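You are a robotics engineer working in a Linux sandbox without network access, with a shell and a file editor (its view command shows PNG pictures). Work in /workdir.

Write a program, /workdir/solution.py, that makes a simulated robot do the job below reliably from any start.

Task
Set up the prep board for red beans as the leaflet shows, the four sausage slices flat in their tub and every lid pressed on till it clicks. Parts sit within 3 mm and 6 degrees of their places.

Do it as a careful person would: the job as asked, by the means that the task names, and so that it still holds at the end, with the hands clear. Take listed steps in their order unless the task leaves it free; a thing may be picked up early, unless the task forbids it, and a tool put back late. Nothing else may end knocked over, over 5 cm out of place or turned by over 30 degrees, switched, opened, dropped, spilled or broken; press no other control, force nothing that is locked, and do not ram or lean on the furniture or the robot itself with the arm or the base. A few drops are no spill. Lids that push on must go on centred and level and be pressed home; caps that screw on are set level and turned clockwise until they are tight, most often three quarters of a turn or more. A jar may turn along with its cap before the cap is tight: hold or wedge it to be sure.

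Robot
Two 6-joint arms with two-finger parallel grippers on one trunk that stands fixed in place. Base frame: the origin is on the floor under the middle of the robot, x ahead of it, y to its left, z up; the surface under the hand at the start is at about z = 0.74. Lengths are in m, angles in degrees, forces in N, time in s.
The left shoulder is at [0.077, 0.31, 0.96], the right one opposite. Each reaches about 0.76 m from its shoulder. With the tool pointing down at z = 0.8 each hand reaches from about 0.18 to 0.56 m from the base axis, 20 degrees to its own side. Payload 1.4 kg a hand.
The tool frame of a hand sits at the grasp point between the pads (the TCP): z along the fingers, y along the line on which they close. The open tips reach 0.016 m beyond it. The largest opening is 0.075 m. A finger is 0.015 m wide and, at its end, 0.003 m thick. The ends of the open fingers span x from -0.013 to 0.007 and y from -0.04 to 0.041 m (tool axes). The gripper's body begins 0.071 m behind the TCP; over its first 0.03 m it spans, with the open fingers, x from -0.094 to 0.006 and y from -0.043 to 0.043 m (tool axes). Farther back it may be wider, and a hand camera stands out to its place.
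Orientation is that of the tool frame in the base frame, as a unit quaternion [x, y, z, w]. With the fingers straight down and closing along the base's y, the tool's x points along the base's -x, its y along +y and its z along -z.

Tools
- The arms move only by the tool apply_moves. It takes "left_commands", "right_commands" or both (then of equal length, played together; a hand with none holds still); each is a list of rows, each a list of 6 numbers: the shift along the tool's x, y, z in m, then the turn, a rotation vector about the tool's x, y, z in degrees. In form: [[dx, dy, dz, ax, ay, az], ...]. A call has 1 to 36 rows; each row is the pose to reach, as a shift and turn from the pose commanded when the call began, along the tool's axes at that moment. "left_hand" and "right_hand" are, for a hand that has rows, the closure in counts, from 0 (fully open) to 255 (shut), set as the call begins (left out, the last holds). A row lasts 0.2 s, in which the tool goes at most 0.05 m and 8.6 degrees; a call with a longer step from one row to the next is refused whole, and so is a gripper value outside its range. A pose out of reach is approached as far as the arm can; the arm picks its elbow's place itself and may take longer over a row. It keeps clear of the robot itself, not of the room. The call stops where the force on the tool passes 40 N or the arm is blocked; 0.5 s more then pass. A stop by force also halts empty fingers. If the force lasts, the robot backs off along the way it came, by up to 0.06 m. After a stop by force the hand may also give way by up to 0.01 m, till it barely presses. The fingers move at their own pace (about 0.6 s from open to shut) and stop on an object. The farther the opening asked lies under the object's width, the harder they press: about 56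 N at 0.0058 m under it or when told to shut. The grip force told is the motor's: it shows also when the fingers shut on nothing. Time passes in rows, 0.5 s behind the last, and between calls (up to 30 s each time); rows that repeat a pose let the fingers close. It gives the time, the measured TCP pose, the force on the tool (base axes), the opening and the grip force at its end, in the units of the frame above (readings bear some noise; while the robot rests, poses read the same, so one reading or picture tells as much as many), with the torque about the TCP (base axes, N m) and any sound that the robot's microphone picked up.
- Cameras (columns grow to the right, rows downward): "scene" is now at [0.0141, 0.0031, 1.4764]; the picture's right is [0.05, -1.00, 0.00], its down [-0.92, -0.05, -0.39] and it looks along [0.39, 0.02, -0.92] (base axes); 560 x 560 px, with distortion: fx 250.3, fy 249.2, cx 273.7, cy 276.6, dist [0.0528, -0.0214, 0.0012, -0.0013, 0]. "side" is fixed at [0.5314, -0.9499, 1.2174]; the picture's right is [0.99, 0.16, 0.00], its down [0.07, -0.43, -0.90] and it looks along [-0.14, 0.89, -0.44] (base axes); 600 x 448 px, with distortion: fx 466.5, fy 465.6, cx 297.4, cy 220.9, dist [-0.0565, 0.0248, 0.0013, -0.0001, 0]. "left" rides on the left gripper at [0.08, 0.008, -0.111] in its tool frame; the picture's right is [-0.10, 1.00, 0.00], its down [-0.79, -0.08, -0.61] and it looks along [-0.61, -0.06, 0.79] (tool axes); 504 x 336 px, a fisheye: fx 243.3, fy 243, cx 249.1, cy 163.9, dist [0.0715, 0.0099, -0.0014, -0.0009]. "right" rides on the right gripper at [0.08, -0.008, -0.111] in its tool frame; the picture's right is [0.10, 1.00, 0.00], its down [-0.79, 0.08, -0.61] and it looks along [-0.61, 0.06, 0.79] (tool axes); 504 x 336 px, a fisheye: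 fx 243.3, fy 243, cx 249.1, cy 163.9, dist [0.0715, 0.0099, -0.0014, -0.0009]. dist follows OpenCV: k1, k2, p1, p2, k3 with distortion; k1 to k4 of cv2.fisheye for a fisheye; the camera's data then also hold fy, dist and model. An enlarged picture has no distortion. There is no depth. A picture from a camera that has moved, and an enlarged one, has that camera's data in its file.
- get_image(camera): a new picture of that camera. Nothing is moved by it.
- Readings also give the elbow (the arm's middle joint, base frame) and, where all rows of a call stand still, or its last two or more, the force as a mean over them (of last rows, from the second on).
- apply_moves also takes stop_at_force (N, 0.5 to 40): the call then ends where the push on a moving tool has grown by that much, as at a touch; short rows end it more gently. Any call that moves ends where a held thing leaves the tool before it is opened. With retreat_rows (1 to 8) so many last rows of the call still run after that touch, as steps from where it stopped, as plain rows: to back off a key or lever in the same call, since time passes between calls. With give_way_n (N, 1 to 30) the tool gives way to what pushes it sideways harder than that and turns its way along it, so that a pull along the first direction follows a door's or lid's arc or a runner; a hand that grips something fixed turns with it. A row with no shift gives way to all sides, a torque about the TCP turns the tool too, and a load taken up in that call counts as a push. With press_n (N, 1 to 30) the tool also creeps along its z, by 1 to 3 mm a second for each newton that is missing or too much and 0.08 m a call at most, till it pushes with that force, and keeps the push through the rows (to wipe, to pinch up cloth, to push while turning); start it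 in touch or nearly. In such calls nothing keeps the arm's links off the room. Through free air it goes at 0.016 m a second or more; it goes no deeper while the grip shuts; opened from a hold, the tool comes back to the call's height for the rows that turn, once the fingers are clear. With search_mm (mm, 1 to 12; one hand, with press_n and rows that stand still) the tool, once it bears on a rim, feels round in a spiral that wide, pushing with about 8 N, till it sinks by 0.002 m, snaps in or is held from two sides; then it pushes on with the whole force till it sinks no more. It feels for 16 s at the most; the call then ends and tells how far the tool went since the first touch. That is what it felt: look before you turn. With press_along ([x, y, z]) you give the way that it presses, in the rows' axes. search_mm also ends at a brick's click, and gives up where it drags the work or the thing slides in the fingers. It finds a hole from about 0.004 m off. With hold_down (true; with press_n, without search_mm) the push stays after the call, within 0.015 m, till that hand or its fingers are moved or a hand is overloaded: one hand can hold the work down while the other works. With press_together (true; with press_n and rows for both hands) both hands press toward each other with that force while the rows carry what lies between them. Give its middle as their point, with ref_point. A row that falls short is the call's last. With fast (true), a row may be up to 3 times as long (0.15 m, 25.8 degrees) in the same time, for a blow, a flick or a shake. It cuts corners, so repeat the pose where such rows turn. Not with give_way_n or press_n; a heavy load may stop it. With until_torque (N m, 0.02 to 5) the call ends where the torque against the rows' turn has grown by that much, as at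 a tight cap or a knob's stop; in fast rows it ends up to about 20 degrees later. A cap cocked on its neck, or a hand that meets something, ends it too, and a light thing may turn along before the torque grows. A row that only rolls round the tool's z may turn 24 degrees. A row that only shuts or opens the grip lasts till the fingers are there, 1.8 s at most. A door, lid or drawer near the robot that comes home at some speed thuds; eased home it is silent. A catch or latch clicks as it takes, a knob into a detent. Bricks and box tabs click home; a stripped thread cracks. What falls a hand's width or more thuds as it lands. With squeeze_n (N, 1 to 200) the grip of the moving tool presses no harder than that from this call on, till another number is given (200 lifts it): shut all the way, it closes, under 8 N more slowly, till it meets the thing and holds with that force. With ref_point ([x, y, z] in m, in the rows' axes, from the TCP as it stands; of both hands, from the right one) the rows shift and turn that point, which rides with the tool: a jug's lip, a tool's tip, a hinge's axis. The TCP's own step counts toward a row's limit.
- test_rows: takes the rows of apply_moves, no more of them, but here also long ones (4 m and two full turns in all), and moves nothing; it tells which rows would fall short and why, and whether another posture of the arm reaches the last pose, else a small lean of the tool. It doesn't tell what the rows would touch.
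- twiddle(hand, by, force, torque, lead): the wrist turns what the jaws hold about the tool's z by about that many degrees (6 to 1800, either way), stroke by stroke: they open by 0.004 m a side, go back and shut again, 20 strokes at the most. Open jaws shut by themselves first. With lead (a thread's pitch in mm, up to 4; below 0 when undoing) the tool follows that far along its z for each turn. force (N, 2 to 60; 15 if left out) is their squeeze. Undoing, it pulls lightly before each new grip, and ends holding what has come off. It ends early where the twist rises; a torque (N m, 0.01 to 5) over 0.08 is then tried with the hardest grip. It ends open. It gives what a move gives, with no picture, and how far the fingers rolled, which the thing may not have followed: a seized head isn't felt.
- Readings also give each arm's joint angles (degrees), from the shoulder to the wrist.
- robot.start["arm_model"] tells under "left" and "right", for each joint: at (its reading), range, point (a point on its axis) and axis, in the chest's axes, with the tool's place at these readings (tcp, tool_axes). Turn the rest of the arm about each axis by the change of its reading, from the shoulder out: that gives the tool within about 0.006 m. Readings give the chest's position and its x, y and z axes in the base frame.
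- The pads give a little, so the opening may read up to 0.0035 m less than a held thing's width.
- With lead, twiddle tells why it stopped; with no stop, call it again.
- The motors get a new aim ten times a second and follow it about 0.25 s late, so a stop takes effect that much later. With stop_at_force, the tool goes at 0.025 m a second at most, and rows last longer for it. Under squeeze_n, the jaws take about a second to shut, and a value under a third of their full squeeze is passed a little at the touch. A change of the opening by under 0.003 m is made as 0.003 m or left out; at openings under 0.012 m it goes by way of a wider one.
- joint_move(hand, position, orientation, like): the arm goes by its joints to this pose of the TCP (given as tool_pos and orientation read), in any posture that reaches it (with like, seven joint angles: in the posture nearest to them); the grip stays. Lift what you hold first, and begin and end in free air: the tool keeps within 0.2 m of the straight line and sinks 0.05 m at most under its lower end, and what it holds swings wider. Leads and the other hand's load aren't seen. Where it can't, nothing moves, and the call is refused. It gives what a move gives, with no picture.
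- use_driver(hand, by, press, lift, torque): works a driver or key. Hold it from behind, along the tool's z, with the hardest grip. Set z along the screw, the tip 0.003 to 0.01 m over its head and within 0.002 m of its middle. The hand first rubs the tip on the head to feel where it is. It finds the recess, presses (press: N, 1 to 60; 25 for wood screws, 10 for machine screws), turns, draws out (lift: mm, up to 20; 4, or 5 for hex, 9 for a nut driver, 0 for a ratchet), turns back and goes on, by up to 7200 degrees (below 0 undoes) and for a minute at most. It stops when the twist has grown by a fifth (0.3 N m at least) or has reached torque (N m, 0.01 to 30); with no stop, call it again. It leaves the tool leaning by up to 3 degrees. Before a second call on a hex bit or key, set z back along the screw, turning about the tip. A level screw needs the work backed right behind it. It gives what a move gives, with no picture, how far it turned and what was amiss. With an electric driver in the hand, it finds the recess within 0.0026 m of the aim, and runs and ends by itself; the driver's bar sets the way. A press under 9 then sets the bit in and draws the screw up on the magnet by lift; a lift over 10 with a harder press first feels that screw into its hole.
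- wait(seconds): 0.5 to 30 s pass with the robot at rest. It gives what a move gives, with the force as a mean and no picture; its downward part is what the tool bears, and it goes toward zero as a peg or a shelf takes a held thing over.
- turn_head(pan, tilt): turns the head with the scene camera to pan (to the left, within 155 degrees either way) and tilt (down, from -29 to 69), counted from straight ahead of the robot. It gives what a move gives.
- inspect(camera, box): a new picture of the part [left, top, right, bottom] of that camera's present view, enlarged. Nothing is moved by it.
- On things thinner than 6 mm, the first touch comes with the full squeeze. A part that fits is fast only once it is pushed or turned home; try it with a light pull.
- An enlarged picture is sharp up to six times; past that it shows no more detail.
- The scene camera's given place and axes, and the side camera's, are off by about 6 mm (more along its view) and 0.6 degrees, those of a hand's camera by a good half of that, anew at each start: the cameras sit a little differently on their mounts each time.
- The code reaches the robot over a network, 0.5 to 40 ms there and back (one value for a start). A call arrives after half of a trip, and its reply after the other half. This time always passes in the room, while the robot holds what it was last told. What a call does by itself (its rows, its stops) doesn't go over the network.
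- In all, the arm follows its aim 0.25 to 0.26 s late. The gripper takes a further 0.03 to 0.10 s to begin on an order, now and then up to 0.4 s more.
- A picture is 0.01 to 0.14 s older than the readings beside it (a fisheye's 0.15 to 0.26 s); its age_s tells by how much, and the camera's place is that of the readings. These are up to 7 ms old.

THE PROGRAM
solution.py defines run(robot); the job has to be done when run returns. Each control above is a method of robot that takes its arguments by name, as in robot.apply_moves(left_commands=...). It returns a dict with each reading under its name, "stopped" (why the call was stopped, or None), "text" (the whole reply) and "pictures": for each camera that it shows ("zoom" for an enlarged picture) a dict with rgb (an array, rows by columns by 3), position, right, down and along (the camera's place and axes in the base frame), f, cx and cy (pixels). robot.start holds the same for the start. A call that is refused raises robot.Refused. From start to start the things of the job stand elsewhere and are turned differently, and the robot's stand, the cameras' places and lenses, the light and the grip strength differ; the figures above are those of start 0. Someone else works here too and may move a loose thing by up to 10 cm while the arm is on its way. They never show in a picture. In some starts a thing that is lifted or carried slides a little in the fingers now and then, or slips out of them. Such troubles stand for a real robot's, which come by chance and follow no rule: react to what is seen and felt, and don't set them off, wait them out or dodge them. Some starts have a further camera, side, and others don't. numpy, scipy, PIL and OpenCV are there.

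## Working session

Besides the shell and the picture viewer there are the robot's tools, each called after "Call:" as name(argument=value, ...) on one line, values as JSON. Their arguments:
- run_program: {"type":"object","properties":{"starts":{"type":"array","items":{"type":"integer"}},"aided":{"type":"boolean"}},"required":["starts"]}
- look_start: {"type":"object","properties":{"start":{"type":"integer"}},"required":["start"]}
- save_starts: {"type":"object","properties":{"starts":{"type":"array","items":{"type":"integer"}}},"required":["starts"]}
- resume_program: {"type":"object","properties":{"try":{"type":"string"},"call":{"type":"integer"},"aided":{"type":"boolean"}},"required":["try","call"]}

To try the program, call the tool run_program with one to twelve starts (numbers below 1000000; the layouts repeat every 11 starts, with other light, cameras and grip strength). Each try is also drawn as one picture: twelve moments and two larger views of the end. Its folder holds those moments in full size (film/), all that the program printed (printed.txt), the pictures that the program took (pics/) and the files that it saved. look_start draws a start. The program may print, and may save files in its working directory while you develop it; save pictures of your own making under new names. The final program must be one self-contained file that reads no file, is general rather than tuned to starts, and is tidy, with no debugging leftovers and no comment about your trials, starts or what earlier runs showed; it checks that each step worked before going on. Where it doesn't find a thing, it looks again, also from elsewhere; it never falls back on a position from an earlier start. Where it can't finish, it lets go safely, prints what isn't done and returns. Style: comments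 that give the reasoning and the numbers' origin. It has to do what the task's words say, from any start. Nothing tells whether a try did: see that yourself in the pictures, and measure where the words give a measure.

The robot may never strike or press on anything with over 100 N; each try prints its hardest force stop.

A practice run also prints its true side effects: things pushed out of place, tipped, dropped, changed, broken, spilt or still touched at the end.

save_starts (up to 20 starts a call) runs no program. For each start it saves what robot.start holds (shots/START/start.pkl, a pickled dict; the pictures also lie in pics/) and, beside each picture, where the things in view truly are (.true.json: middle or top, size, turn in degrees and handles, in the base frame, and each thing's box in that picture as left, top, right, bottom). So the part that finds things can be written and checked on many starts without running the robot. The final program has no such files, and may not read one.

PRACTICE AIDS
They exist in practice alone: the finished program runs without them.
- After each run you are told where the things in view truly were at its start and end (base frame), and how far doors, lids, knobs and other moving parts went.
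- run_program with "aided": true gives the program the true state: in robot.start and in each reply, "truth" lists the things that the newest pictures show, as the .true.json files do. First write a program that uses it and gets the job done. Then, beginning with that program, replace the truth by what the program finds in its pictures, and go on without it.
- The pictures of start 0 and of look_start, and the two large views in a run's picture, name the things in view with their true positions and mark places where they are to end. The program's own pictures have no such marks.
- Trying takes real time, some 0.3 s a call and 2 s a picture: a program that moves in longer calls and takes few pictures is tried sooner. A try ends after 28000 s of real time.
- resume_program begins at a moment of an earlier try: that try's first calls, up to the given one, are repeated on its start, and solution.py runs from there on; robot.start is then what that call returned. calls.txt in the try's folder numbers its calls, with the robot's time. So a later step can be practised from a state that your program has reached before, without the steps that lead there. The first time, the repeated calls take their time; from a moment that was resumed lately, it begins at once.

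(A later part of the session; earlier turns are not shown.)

```bash
cd /workdir; cat src/s6*.py
```

```text
# ---------------------------------------------------------------------------
# Driving an arm
# ---------------------------------------------------------------------------

# Steps per row of 0.2 s; apply_moves allows 0.05 m and 8.6 degrees.
BRISK, GENTLE, CREEP = 0.035, 0.01, 0.003
ROW_TURN = 7 * DEG
# Joints that turn fast trail unevenly, so that the hand dips by centimetres. Near the
# table they keep to a pace at which it dips by 5 mm at most: heights, and turns per row.
JOINT_PACE = (0.92, 1.05), (2.5 * DEG, 7 * DEG)
MOST_ROWS = 36


class Trouble(Exception):
    """A step has not gone as planned."""


class Hand:
    """One arm with its gripper and camera. All poses given to it are true ones."""

    def __init__(self, robot, side):
        self.robot, self.side = robot, side
        self.calibration = Calibration(side)
        self.mount, self.mount_doubt = camera_mount(side), spread(0.003, 0.35 * DEG)
        self.held, self.in_hand, self.suspected = None, None, None
        self.held_width, self.clicks = 0.0, 0
        self.read(robot.start)
        self.command = self.reading

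    def read(self, reply):
        side = self.side
        self.reply = reply
        self.reading = Pose(reply[f'{side}_tool_pos'], Rotation.from_quat(reply[f'{side}_orientation']).as_matrix())
        self.opening = reply[f'{side}_width']
        self.force = np.array(reply.get(f'{side}_mean force', reply[f'{side}_contact_force']))
        self.clicks += any(word in str(reply.get('heard')) for word in ('snap', 'click'))

    @property
    def pose(self):
        return self.calibration.true_pose(self.reading)

    @property
    def load(self):
        """Points on what the hand holds, in the tool frame."""
        if not self.held:
            return np.zeros((0, 3))
        return Part(self.held.kind, self.held.colour, self.in_hand).hull()

    @property
    def business_end(self):
        """The held part's foot, or else the fingertips, in the tool frame."""
        return self.in_hand.p if self.held else np.array([0, 0, TIP])

    def command_for(self, pose, push=(0, 0, 0)):
        """The command that brings the tool to a pose, where it pushes with the force push.

        The joints yield, the wrist's above all, so that a deeper aim alone would also push
        sideways. Each joint is aimed off by just what it will yield to that force."""
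        q = self.calibration.confine(self.calibration.joints_for(pose))
        frames = arm_frames(self.side, q)
        tip = frames[-1].world(self.business_end)
        levers = np.array([np.cross(frame.R[:, axis], tip - frame.p) for frame, axis in zip(frames, JOINT_AXES)])
        return arm_frames(self.side, self.calibration.confine(q + levers @ push / JOINT_STIFFNESS))[-1]

    def send(self, commands, opening=None, pace=BRISK, rest=2, lag=math.inf, **options):
        """Goes through commanded poses in straight lines, at most pace a row, and stays for rest rows.

        With stop_at_force it returns whether it touched something. Any other stop is
        trouble, and so is ending over lag short of the command."""
        poses = [self.command]
        for end in commands:
            start = poses[-1]
            step = start.step_to(end)
            bend = np.abs(solve_arm(self.side, end) - solve_arm(self.side, start))[1:4].max()
            count = math.ceil(max(norm(step[:3]) / pace, norm(step[3:]) / ROW_TURN, 1e-9,
                                  bend / np.interp(min(start.p[2], end.p[2]), *JOINT_PACE)))
            poses += [start.toward(end, (i + 1) / count) for i in range(count)]
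        poses = poses[1:] + poses[-1:] * rest
        if opening is not None:
            options[f'{self.side}_hand'] = int(round(255 * (1 - opening / FULL_OPENING)))
        for first in range(0, len(poses), MOST_ROWS):
            batch = poses[first:first + MOST_ROWS]
            steps = [self.command.inverse() @ pose for pose in batch]
            rows = [[*step.p, *np.degrees(rotvec(step.R))] for step in steps]
            self.read(self.robot.apply_moves(**{f'{self.side}_commands': rows}, **options))
            reason = self.reply['stopped']
            if reason:
                # The reply tells where a stop has left the robot's command.
                way = [a.toward(b, share) for a, b in zip([self.command] + batch, batch)
                       for share in np.linspace(0, 1, 21)]
                self.command = self.reading if 'the measured one' in reason else min(way, key=self.distance)
                if 'as much as was asked' in reason:
                    return True
                raise self.stall(reason.split(';')[0])
            self.command = batch[-1]
            if self.distance(self.command) > lag:
                # A row out of reach is the call's last, and the reply doesn't tell.
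                self.command = min(batch, key=self.distance)
                raise self.stall('falls short')
        return False

    def stall(self, what):
        """The trouble of a stop. Near the end of the elbow's or the wrist's range, that is cut shorter."""
        q, (low, high) = solve_arm(self.side, self.reading), self.calibration.ranges()
        spare = min(q[2] - low[2], high[3] - q[3])
        if spare < 8 * DEG:
            self.calibration.caution = min(self.calibration.caution + max(0.0, spare) + 4 * DEG, 12 * DEG)
        return Trouble(f'the {self.side} hand {what}')

    def distance(self, command):
        return norm(command.step_to(self.reading) * (1, 1, 1, 0.1, 0.1, 0.1))

    def follow(self, poses, pace=BRISK, **options):
        return self.send([self.command_for(pose) for pose in poses], pace=pace, lag=0.022, **options)

    def arrive(self, route, opening):
        """Follows a route through free air, and waits till the camera can take a sharp picture."""
        # A picture is up to 0.26 s old, so the soft wrist has to be at rest well before it.
        self.follow(route, rest=5, opening=opening)
        # Its weight holds the hand up to 6 mm off; any more, and the command on record is wrong.
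        if norm(self.reading.p - self.command.p) > 0.009:
            self.command = Pose(self.reading.p, self.command.R)
            self.follow(route[-1:], rest=5)

    def settle(self, pose, tolerance, pace=GENTLE, **options):
        """Goes to a pose close by, or till it meets something; returns how far above the pose it ends.

        Friction and weight hold the arm a little off its command. Rows count from that
        command, so shifting it on record leads all later ones on. An ever smaller part
        of the miss will do; with all of it, the sticking joints would hunt."""
        miss = pose.world(self.business_end) - self.pose.world(self.business_end)
        for share in (0.6, 0.5, 0.3, 0.3, 0):
            touched = self.follow([pose], pace, **options)
            before, miss = miss, pose.world(self.business_end) - self.pose.world(self.business_end)
            if touched:
                # Friction alone can feel like a touch, but then the hand gets farther next time.
                if norm(miss) < 0.0045 or norm(miss - before) < 0.002:
                    break
            elif norm(miss * (1, 1, 0.5)) < tolerance:
                break
            else:
                self.command = self.command.shifted(-share * np.clip(miss, -0.005, 0.005))
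        return -miss[2]

    def lower(self, pose, force):
        """Lowers the held part till it stands; returns how far above pose that is."""
        return self.settle(pose.shifted(-0.0015 * UP), math.inf, CREEP, stop_at_force=force) - 0.0015

    def press(self, touch, most):
        """Pushes straight down ever harder from the pose touch, till a click is heard or the force is most."""
        free, clicks = self.force, self.clicks
        push, felt, way = np.zeros(3), np.zeros(3), [self.command_for(touch)]
        for _ in range(14):
            push -= np.r_[np.clip(-0.5 * felt[:2], -2, 2), min(5.0, most + 1 - felt[2])]
            way.append(self.command_for(touch, push))
            self.send(way[-1:], pace=0.005, rest=3)
            felt = self.force - free
            slid = norm(self.pose.world(self.business_end) - touch.world(self.business_end)) > 0.018
            if slid or self.clicks > clicks or max(felt[2], self.force[2] - 3) > most:
                break
        self.send(way[::-1])

    def stroke(self, poses, force):
        """Rests the fingertips on something with this force and draws it along through the poses."""
        self.send([self.command_for(poses[0], -force * UP)], pace=CREEP)
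        self.send([self.command_for(pose, -force * UP) for pose in poses[1:]], pace=0.004)
        self.send([self.command_for(poses[-1].shifted(UP * 0.005))], pace=0.005)

    def carrying(self, stance, spot):
        """The tool pose at which the held part rests on a spot as the stance has it, however it has slid."""
        axes = stance.tool(spot).R @ self.in_hand.R
        axes = swing(axes[:, 2], rot_z(stance.heading) @ stance.hold.axis) @ axes
        return self.held.posed(spot, axes) @ self.in_hand.inverse()

    def grip(self, opening, rows=4, **options):
        """Moves the fingers and waits till they stand still, since they may begin late."""
        self.send([], opening, rest=rows, **options)
        for _ in range(4):
            before = self.opening
            if abs(before - opening) < 0.003:
                return
            self.send([])
            if abs(self.opening - before) < 0.0008:
                return

    def close_on(self, part, width):
        """Shuts the fingers on a part; returns whether they hold something of about this width."""
        # A slice dents from about 7 N on, and the first touch passes the squeeze that is asked for.
        with contextlib.suppress(Trouble):
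            # Pushed over from one finger to the other, a part may seem to leave them.
            self.grip(0, 7, squeeze_n=2 if part.kind == 'slice' else 15)
        if self.reply['stopped']:
            self.grip(0, 7)
        # The pads centre it and square it up.
        pose = self.pose.inverse() @ part.pose
        axis = pose.R[:, 2]
        square = unit(axis * ((0, 1, 0) if abs(axis[1]) > 0.7 else (1, 0, 1)))
        self.in_hand = Pose((pose.p + axis * part.height / 2) * (1, 0, 1) - square * part.height / 2,
                            swing(axis, square) @ pose.R)
        self.held_width = self.opening
        if width - (0.012 if part.kind == 'slice' and width > part.height else 0.005) < self.opening < width + 0.005:
            self.held = part
        return self.held is part

    def has_lost_hold(self):
        return abs(self.opening - self.held_width) > 0.008

    def picture(self, point=None, half=140):
        """The whole picture, or an enlarged one of half pixels round a point."""
        if point is None:
            picture = self.robot.get_image(camera=self.side)['pictures'][self.side]
        else:
            lens = View(self.robot.start['pictures'][self.side], self.pose @ self.mount)
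            middle = np.clip(lens.project(point), half, lens.size - half)
            box = [int(v) for v in np.r_[middle - half, middle + half]]
            picture = self.robot.inspect(camera=self.side, box=box)['pictures']['zoom']
        return View(picture)

    def see_fingers(self, view):
        """Refines the camera's place on the hand from the open fingers in a view."""
        view.pose = self.mount
        reach = 0.004 + 20 * math.sqrt(self.mount_doubt[0, 0])
        fit = Fit(view, {Fingers(self.opening): FIXED}, [], self.mount_doubt, reach)
        if fit.overall > 0.6:
            self.mount, self.mount_doubt = view.pose, fit.doubt[view] + spread(0.0002, 0)
        return fit.overall > 0.6

    def place_view(self, view, scene, point, boldness):
        """Fits the view's camera and the things in it to each other, and learns from that.

        Returns the fit, or None if the things aren't there as expected, or would put
        the camera over boldness standard deviations from where it should be."""
        view.pose, doubt = self.calibration.expect(self.reading, self.mount)
        tool = view.pose @ self.mount.inverse()
        hide_gripper(view, tool, self.opening, 0.012 + 4 * math.sqrt(self.mount_doubt[0, 0]))
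        if self.held:
            self.held.pose = tool @ self.in_hand
            view.hide(self.held.hull(0.002), 0)
        # So near, the hand's own shadow and the insides of things upset the expected contrasts.
        view.leniency = 0.4
        scene.anchor()
        others = [thing for thing in scene.things if thing is not self.held]
        things = [thing for thing in others if thing.kind != 'leaflet']
        before = [thing.pose for thing in things]
        blur = math.sqrt(np.trace(doubt[3:, 3:]) + (np.trace(doubt[:3, :3]) + 0.003 ** 2) / norm(point - view.pose.p) ** 2)
        fit = Fit(view, {thing: thing.doubt for thing in things}, others, doubt, min(2 * blur, 12 * DEG))
        shift = self.calibration.expected.step_to(view.pose)
        plausible = shift @ np.linalg.solve(doubt, shift) < boldness ** 2
        good = fit.overall > 0.45 and fit.points_on_edge >= 25 and plausible
        for thing, pose in zip(things, before):
            # From over 0.3 m off, the head has seen it better.
            if not good or fit.support[thing] < 0.4 or fit.seen[thing] < 0.2 or norm(pose.p - view.pose.p) > 0.3:
                thing.pose = pose
        if not good:
            return None
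        self.calibration.learn(self.reading, self.mount, view.pose, fit.doubt[view])
        return fit

    def see_held(self, view, scene):
        """Finds how the held part sits in the fingers; returns how much of its outline agrees.

        That is known to 2 mm, or else the part has slid. Edges behind it can
        feign a slide, so one is only suspected till a second view shows the same."""
        part, tool = self.held, view.pose @ self.mount.inverse()
        view.usable[:] = 1
        hide_gripper(view, tool, self.opening, 0.012)
        axes = np.kron(np.eye(2), tool.R)

        def attempt(slide, turn, reach):
            # The flat pads keep it centred and square; it can slide, and turn about their line.
            part.pose = tool @ self.in_hand
            doubt = spread((slide, min(slide, 0.001), slide), (0.4 * DEG, turn, 0.4 * DEG))
            fit = Fit(view, {part: axes @ doubt @ axes.T}, scene.things, FIXED, reach)
            return fit.support[part], tool.inverse() @ part.pose

        support, in_hand = attempt(0.0018, 0.8 * DEG, 0)
        earlier, self.suspected = self.suspected, None
        if support < 0.7:
            slid = max(attempt(0.004, 5 * DEG, 2 * DEG), attempt(0.008, 12 * DEG, 5 * DEG), key=lambda pair: pair[0])
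            if slid[0] > max(0.55, support + 0.15):
                if earlier and (np.abs(earlier.step_to(slid[1])) < np.repeat((0.002, 3 * DEG), 3)).all():
                    support, in_hand = slid
                else:
                    self.suspected = slid[1]
        if support > 0.35 and not self.suspected:
            self.in_hand = in_hand
        part.pose = tool @ self.in_hand
        return support
```

```bash
cd /workdir; sed -n 108,175p src/s4*.py
```

```text
        view.hide(self.sheet.world([(0.003, y, z) for y in (-self.HALF_WIDTH, self.HALF_WIDTH)
                                    for z in (0, self.LENGTH)]), 0)


def find_leaflet(view, table):
    """A white band of the leaflet's width with bare table before and beside it."""
    def patch(x, y):
        beyond = np.maximum(-x, np.abs(y) - Leaflet.HALF_WIDTH)
        return np.where(x > 0.03, 0, np.where(beyond < 0, 1, np.where(beyond < 0.02, -1, 0)))

    tones = view.tones - table
    white = np.clip(tones[..., 0] / 0.2, 0, 1) * (norm(tones[..., 1:]) < 0.22)
    pose, score = match_patch(view, TABLE_Z, white, patch, np.arange(-16, 17, 1) * DEG)
    return Leaflet(pose) if score > 0.35 else None


def find_wall(view):
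    """The y of the wall on the left: the nearest long straight edge on that side of the table."""
    ys = np.arange(0.40, 0.90, 0.003)
    xs = np.linspace(0.25, 0.85, 60)
    strength = np.zeros(len(ys))
    for slope in np.arange(-0.06, 0.061, 0.015):
        y = ys[:, None] + slope * (xs - 0.5)
        points = np.stack([np.broadcast_to(xs, y.shape), y, np.full_like(y, TABLE_Z)], -1)
        inner, outer = (view.sample(view.tones, view.project(points + (0, dy, 0))) for dy in (-0.008, 0.008))
        strength = np.maximum(strength, norm(np.median(outer - inner, 1)))
    strong = strength > max(0.06, 0.6 * strength.max())
    return ys[np.argmax(strong)] if strong.any() else ys[-1]


def colour_match(view, table, part, others):
    """How well the part's faces in the picture have its colours."""
    edges = visible_edges(part, others, view.pose.p)
    pixels = view.project(edges.points - 0.003 * edges.normals)
    if not len(pixels):
        return 0.0
    tones = view.sample(view.tones, pixels) - table
    models = (part.top_tone, part.side_tone, part.side_tone + DARKER)[:3 if part.kind == 'tub' else 2]
    return np.mean(np.max([likeness(tones, m) for m in models], 0))


# How a part may rest: its axes with x toward the camera, the doubt of these, and a
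# handicap, since the freer an outline is, the sooner it fits something else.
UPRIGHT = ([np.eye(3)], on_table(0.005), 0.0)
LYING = ([rot_z(turn * DEG) @ rot_y(90 * DEG) for turn in np.arange(-90, 90, 22.5)], on_table(0.005, 10 * DEG), 0.06)
LEANING = ([rot_z(turn * DEG) @ rot_y(40 * DEG) for turn in range(0, 360, 45)], spread(0.004, 12 * DEG), 0.15)
# Parts in plain view score over 0.5, and things that merely resemble them mostly under 0.3.
CLEAR_FIND = 0.35


def find_parts(view, table, like, spots, others, ways, count=1):
    """Up to count parts like the given one, the clearest first, each with a score from 0 to 1.

    Its outline is tried at all spots, resting in each of the ways, and fitted where it does best."""
    found, unexplained = [], copy.copy(view)
    unexplained.usable = view.usable.copy()
    for other in others:
        if isinstance(other, Part) and other.colour == like.colour:
            unexplained.hide(other.hull(), 0)
    for attitudes, doubt, handicap in ways:
        scores = np.array([outline_scores(unexplained, table, like, spots, axes) for axes in attitudes])
        for _ in range(2 * count + 2 + len(attitudes)):
            attitude, best = np.unravel_index(scores.argmax(), scores.shape)
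            if scores[attitude, best] < 0.12:
                break
            scores[attitude, norm(spots - spots[best]) < 0.015] = 0
            axes = rot_z(direction(view.pose.p - spots[best])) @ attitudes[attitude]
            part = Part(like.kind, like.colour, like.posed(spots[best], axes))
```

```bash
cd /workdir; cat src/s5*.py | head -300
```

```text
# ---------------------------------------------------------------------------
# Planning
# ---------------------------------------------------------------------------

def bearing(side, point):
    """The direction and the distance of a point from the arm's upright axis."""
    offset = point - arm_base(side)
    return math.atan2(offset[1], offset[0]), math.hypot(offset[0], offset[1])


def sweep(side, start, end, step=0.035):
    """Poses on the way from start to end, swinging round the arm's axis. The hand
    turns about the vertical only, save for the change of its tilt, so what it holds stays upright."""
    ends = []
    for pose in (start, end):
        azimuth, distance = bearing(side, pose.p)
        heading = math.atan2(-pose.R[0, 1], pose.R[1, 1])
        ends.append((np.array([azimuth, distance, pose.p[2], wrap(heading - azimuth)]),
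                     Pose(R=rot_z(-heading) @ pose.R)))
    (a, tilt_a), (b, tilt_b) = ends
    change = b - a
    length = math.hypot(change[0] * max(a[1], b[1]), norm(change[1:3]))
    turn = math.hypot(change[0] + change[3], norm(tilt_a.step_to(tilt_b)))
    count = max(1, math.ceil(length / step), math.ceil(turn / (6.5 * DEG)))
    poses = []
    for share in np.arange(1, count + 1) / count:
        azimuth, distance, z, heading = a + share * change
        point = arm_base(side) * (1, 1, 0) + rot_z(azimuth) @ (distance, 0, z)
        poses.append(Pose(point, rot_z(azimuth + heading) @ tilt_a.toward(tilt_b, share).R))
    return poses


def joint_sweep(side, start, end):
    """Poses on the way from start to end with all joints turning evenly, which never leaves their ranges."""
    a, b = solve_arm(side, start), solve_arm(side, end)
    count = max(1, math.ceil(np.abs(b - a).max() / (4 * DEG)))
    return [arm_frames(side, a + (b - a) * (i + 1) / count)[-1] for i in range(count)]


def parked(side):
    """Hand raised to about the head's height, where it hides nothing of the table."""
    return Pose((0.42, 0.3 * SIDES[side], 1.31), tool_axes(0, 80 * DEG))


def finger_points():
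    """Points on the edges of a finger whose inner face lies at y = 0."""
    front = [(0.007, z) for z in (0.016, 0.01, 0.003, -0.004, -0.011, -0.018, -0.025, -0.034, -0.045, -0.057, -0.07)]
    back = [(0.001, 0.016), (-0.0045, 0.016), (-0.01, 0.01), (-0.015, 0.004), (-0.023, -0.003), (-0.032, -0.01),
            (-0.041, -0.017), (-0.05, -0.024), (-0.065, -0.029), (-0.08, -0.034), (-0.097, -0.04)]
    middle = [(-0.005, 0.0), (-0.01, -0.012), (-0.015, -0.028), (-0.03, -0.04), (-0.055, -0.05)]
    x, z = np.array(front + back + middle).T
    thickness = np.interp(-z, (-0.016, 0.0105, 0.024, 0.043), (0.0027, 0.0072, 0.013, 0.021))
    return np.r_[np.c_[x, 0 * x, z], np.c_[x, thickness, z]]


def body_balls(side):
    """Balls (x, y, z, radius) in the tool frame that cover the gripper's body, the
    wrist's motor, and the camera with its stalk. The camera's size was felt on the table."""
    mount = camera_mount(side)
    balls = [(x, y, -0.086, 0.018) for x in np.linspace(-0.082, -0.008, 4) for y in np.linspace(-0.042, 0.042, 4)]
    balls += [(-0.044, 0, -0.125, 0.045), (-0.11, 0, -0.17, 0.045)]
    balls += [(*mount.world([x, y, z]), 0.0) for x in (-0.014, 0, 0.014) for y in (-0.01, 0.01) for z in (0, -0.012, -0.024)]
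    balls += [(*point, 0.006) for point in line(mount.world([0, 0.003, -0.024]), (-0.02, 0, -0.17), 6, 0.1)]
    return np.array(balls)


FINGER_POINTS = finger_points()
BODY_BALLS = {side: body_balls(side) for side in SIDES}
LINK_RADIUS = 0.045


def box_distance(points, low, high):
    beyond = np.maximum(low - points, points - high)
    return norm(np.maximum(beyond, 0)) + np.minimum(beyond.max(-1), 0)


class Room:
    """The obstacles as they stand, without some of the parts, and with others also at their goals."""

    def __init__(self, scene, without=(), coming=()):
        self.scene = scene
        self.parts = [part for part in scene.parts if part not in without and part is not scene.plate]
        self.parts += [Part(part.kind, part.colour, Pose(scene.goal(part))) for part in coming]
        self.middles = np.array([part.middle for part in self.parts]).reshape(-1, 3)
        self.axes = np.array([part.pose.R[:, 2] for part in self.parts]).reshape(-1, 3)
        self.sizes = np.array([(part.radius, part.height / 2) for part in self.parts]).reshape(-1, 2)

    def to_parts(self, points):
        offsets = points[:, None] - self.middles
        along = np.einsum('npk,pk->np', offsets, self.axes)
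        out = np.sqrt(np.maximum(np.einsum('npk,npk->np', offsets, offsets) - along ** 2, 0)) - self.sizes[:, 0]
        up = np.abs(along) - self.sizes[:, 1]
        return np.where((out > 0) & (up > 0), np.hypot(out, up), np.maximum(out, up))

    def to_things(self, points):
        """Each point's distance from the nearest obstacle, the table and the plate aside."""
        scene = self.scene
        gaps = [self.to_parts(points).min(1, initial=1.0),
                box_distance(scene.board.pose.local(points), np.r_[-Board.HALF, -0.1], np.r_[Board.HALF, 0]),
                # The wall and the leaflet are known from the head only, so they get a wider berth.
                scene.wall - 0.012 - points[:, 1],
                # The platform that the arms stand on.
                box_distance(points, np.array([-1, -0.46, 0]), np.array([0.175, 0.46, 0.895]))]
        if scene.leaflet:
            gaps.append(box_distance(scene.leaflet.sheet.local(points), np.array([0, -Leaflet.HALF_WIDTH, -0.05]),
                                     np.array([0.1, Leaflet.HALF_WIDTH, Leaflet.LENGTH])) - 0.005)
        return np.min(gaps, 0)

    def table_room(self, spots):
        """How much bare table there is round each of these spots on it."""
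        gap, plate = self.to_things(spots + 0.007 * UP), self.scene.plate
        return gap if plate.pose is None else np.minimum(gap, norm(spots - plate.pose.p) - plate.radius)

    def above_ground(self, points):
        """Each point's height over the table, or over the plate, which is a shallow dish."""
        height, plate = points[:, 2] - TABLE_Z, self.scene.plate
        if plate.pose is None:
            return height
        out = norm((points - plate.pose.p)[:, :2]) - plate.radius
        return height - np.interp(out, (-0.022, -0.002, 0.003, 0.006), (PLATE_FLOOR, plate.height, plate.height, 0))

    def clearance(self, side, tool, q, opening, load=None):
        """The least room round the arm at this pose, the fingers' over the ground aside."""
        half = FINGER_POINTS + (0, opening / 2, 0)
        fingers = tool.world(np.r_[half, half * (1, -1, 1)] if load is None else np.r_[half, half * (1, -1, 1), load])
        frames = arm_frames(side, q)
        links = np.r_[line(frames[2].p, frames[3].p, 5, 0), [frames[4].p]]
        balls = np.r_[tool.world(BODY_BALLS[side][:, :3]), links]
        radii = np.r_[BODY_BALLS[side][:, 3], [LINK_RADIUS] * len(links)]
        gaps = self.to_things(np.r_[fingers, balls])
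        if self.above_ground(fingers).min() < 0:
            return -1.0
        # Only the fingers are seen beside what they might touch, so all else needs 2 mm more.
        return min(gaps[:len(fingers)].min(), (gaps[len(fingers):] - radii).min() - 0.002,
                   (self.above_ground(balls) - radii).min() + 0.001)


# How far under a part's top the fingertips take it. A slice's lower half stays
# free to go into its tub, which is too narrow for the fingers.
GRASP_DEPTH = {'tub': 0.02, 'jar': 0.02, 'lid': 0.01, 'slice': 0.0075}
# How much wider than a part the fingers are to take it, and to let go of it in its place.
TAKING, LEAVING = 0.018, 0.009
TILTS = np.array([0, 10, -12, 18, 24, 29, 34, 38, 42, 46, 49, 52, 55, 58, 61, 64, 67]) * DEG
HEADINGS = np.arange(36) * 10 * DEG
# Which heading it comes to if the one of the row is turned by that of the column.
TURNED = np.add.outer(np.arange(36), np.arange(36)) % 36
# Whatever travels keeps over this height, which clears a lidded tub on the board by 2 cm.
CRUISE_Z = TABLE_Z + 0.092


class Hold:
    """A way to hold an upright part: the hand's tilt, and how far the tips pass the part's axis."""

    axis = UP

    def __init__(self, part, tilt, bite, depth=None):
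        self.part, self.tilt, self.bite, self.width = part, tilt, bite, 2 * part.radius
        self.depth = GRASP_DEPTH[part.kind] if depth is None else depth
        # Falling short of the axis is a last resort, for things at the very end of the reach.
        self.cost = (tilt / (45 * DEG)) ** 2 + 150 * max(0.0, 0.003 * math.sin(tilt) - bite)

    def tool(self, spot, heading):
        """The tool's pose when the part stands on a spot."""
        axes = tool_axes(heading, self.tilt)
        # The lowest point of the fingertips: their middle when upright, else a corner.
        tip = (0.0014 + 0.0056 * np.clip(self.tilt / (20 * DEG), -1, 1), 0, TIP)
        at = spot + rot_z(heading) @ (self.bite, 0, self.part.height - self.depth)
        return Pose(at - axes @ tip, axes)

    def grasp(self, heading):
        """The tool's pose for taking the part where it is."""
        return self.tool(self.part.pose.p, heading)


class Clasp:
    """A way to hold a part that has fallen: the hand's tilt, where the part's axis points
    at heading zero, and how far along that axis the fingertips pass it."""

    bite = 0.0
    PASS = 0.007

    def __init__(self, part, tilt, axis, along):
        self.part, self.tilt, self.axis, self.along = part, tilt, axis, along
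        self.endwise = abs(axis[1]) > 0.7
        self.width = part.height if self.endwise else 2 * part.radius
        self.depth = max(part.rise, part.radius) + self.PASS
        self.cost = (tilt / (60 * DEG)) ** 2

    def on(self, pose, heading):
        axes = tool_axes(heading, self.tilt)
        return Pose(pose.world(UP * self.along) - axes @ (0, 0, TIP - self.PASS), axes)

    def tool(self, spot, heading):
        return self.on(self.part.posed(spot, rot_z(heading) @ swing(UP, self.axis)), heading)

    @property
    def headings(self):
        """Unless the part stands on its head, its axis leaves no choice."""
        return HEADINGS if self.axis[2] < -0.97 else [direction(self.part.pose.R[:, 2]) - direction(self.axis)]

    def grasp(self, heading):
        return self.on(self.part.pose, min(self.headings, key=lambda other: abs(wrap(other - heading))))

    def leaning(self, lean):
        """The same hold after the hand has tipped the part to this lean."""
        now = math.atan2(self.axis[0], self.axis[2])
        then = math.copysign(lean, now)
        return Clasp(self.part, self.tilt + now - then, rot_y(then) @ UP, self.along)


def holds(part):
    found = []
    for tilt in TILTS:
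        bites = [0.003 * math.sin(tilt)] + ([-0.002, -0.005] if tilt > 40 * DEG else [])
        found += [Hold(part, tilt, bite) for bite in bites]
    return found


def stance_cost(hand, tool, foot, room, opening):
    """What speaks against working on a part at foot from this tool pose; infinite if it can't be done."""
    q = hand.calibration.reaching(tool)
    raised = None if q is None else hand.calibration.reaching(tool.shifted(UP * (CRUISE_Z + 0.004 - foot[2])))
    if raised is None:
        return math.inf
    gap = room.clearance(hand.side, tool, q, opening)
    if gap < 0.002:
        return math.inf
    # The fine corrections need some range left in each joint, above all in the elbow.
    low, high = hand.calibration.ranges()
    spare = np.minimum(q - low, high - np.maximum(q, raised)) / (np.array([8, 8, 26, 12, 10, 10]) * DEG)
    cramped = np.maximum(1 - spare, 0) ** 2 @ (0.8, 0.8, 2.0, 0.8, 0.8, 0.8)
    eye = tool.world(camera_mount(hand.side).p)
    blind = room.to_parts(line(eye, foot, 12, 0.1)).min(initial=1.0) < 0.003
    return 0.004 / gap + cramped + 0.08 * (q[4] ** 2 + q[5] ** 2) + 0.6 * blind


class Stance:
    """A hand with a hold for a part on some spot: what each heading costs, and the one to take."""

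    def __init__(self, hand, hold, spot, room, play=TAKING, headings=HEADINGS):
        self.hand, self.hold, self.spot = hand, hold, spot
        self.opening = min(FULL_OPENING, hold.width + play)
        azimuth, distance = bearing(hand.side, spot)
        self.costs = np.full(len(headings), math.inf)
        # No heading reaches farther than this.
        if distance + hold.bite < 0.56 + 0.22 * abs(math.sin(hold.tilt)):
            for i in np.flatnonzero(np.abs(wrap(np.array(headings) - azimuth)) < 125 * DEG):
                self.costs[i] = stance_cost(hand, hold.tool(spot, headings[i]), spot, room, self.opening)
        self.costs += hold.cost + hold.part.mishaps[hand.side, hold.tilt]
        self.heading = headings[self.costs.argmin()]
        self.for_good = False

    @property
    def cost(self):
        return self.costs.min()

    def blame(self):
        """It has led to trouble, so others are preferred from now on."""
        self.hold.part.mishaps[self.hand.side, self.hold.tilt] += 1

    def facing(self, heading):
        stance = copy.copy(self)
        stance.heading = heading
        return stance

    def tool(self, spot):
        return self.hold.tool(spot, self.heading)


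def by_cost(options):
    return sorted((option for option in options if option.cost < math.inf), key=lambda option: option.cost)


def stances(hands, part, spot, room, play=TAKING):
    return by_cost(Stance(hand, hold, spot, room, play) for hand in hands for hold in holds(part))


class Move:
    """Picking a part up and setting it down, with the headings that make its whole way cheapest.

    rest is what remains of that way, by how many headings this move turns the part."""

    def __init__(self, pick, put, rest):
        costs = pick.costs[:, None] + put.costs[TURNED]
        first, turn = np.unravel_index((costs + rest).argmin(), costs.shape)
        self.pick, self.put = pick.facing(HEADINGS[first]), put.facing(HEADINGS[TURNED[first, turn]])
        # The same as rest, for the move before this one.
        self.remaining = (costs.min(0) + rest[TURNED]).min(1)
        self.cost = self.remaining[0]


ANY_TURN = np.zeros(36)


def free_spots(room, part):
    """Places on the table, short of the next bench, with a finger's room all round the part."""
    spots = table_grid(0.02, TABLE_Z, (0.26, 0.62), (-0.42, 0.5)).reshape(-1, 3)
    return spots[room.table_room(spots) > part.radius + 0.022]
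```

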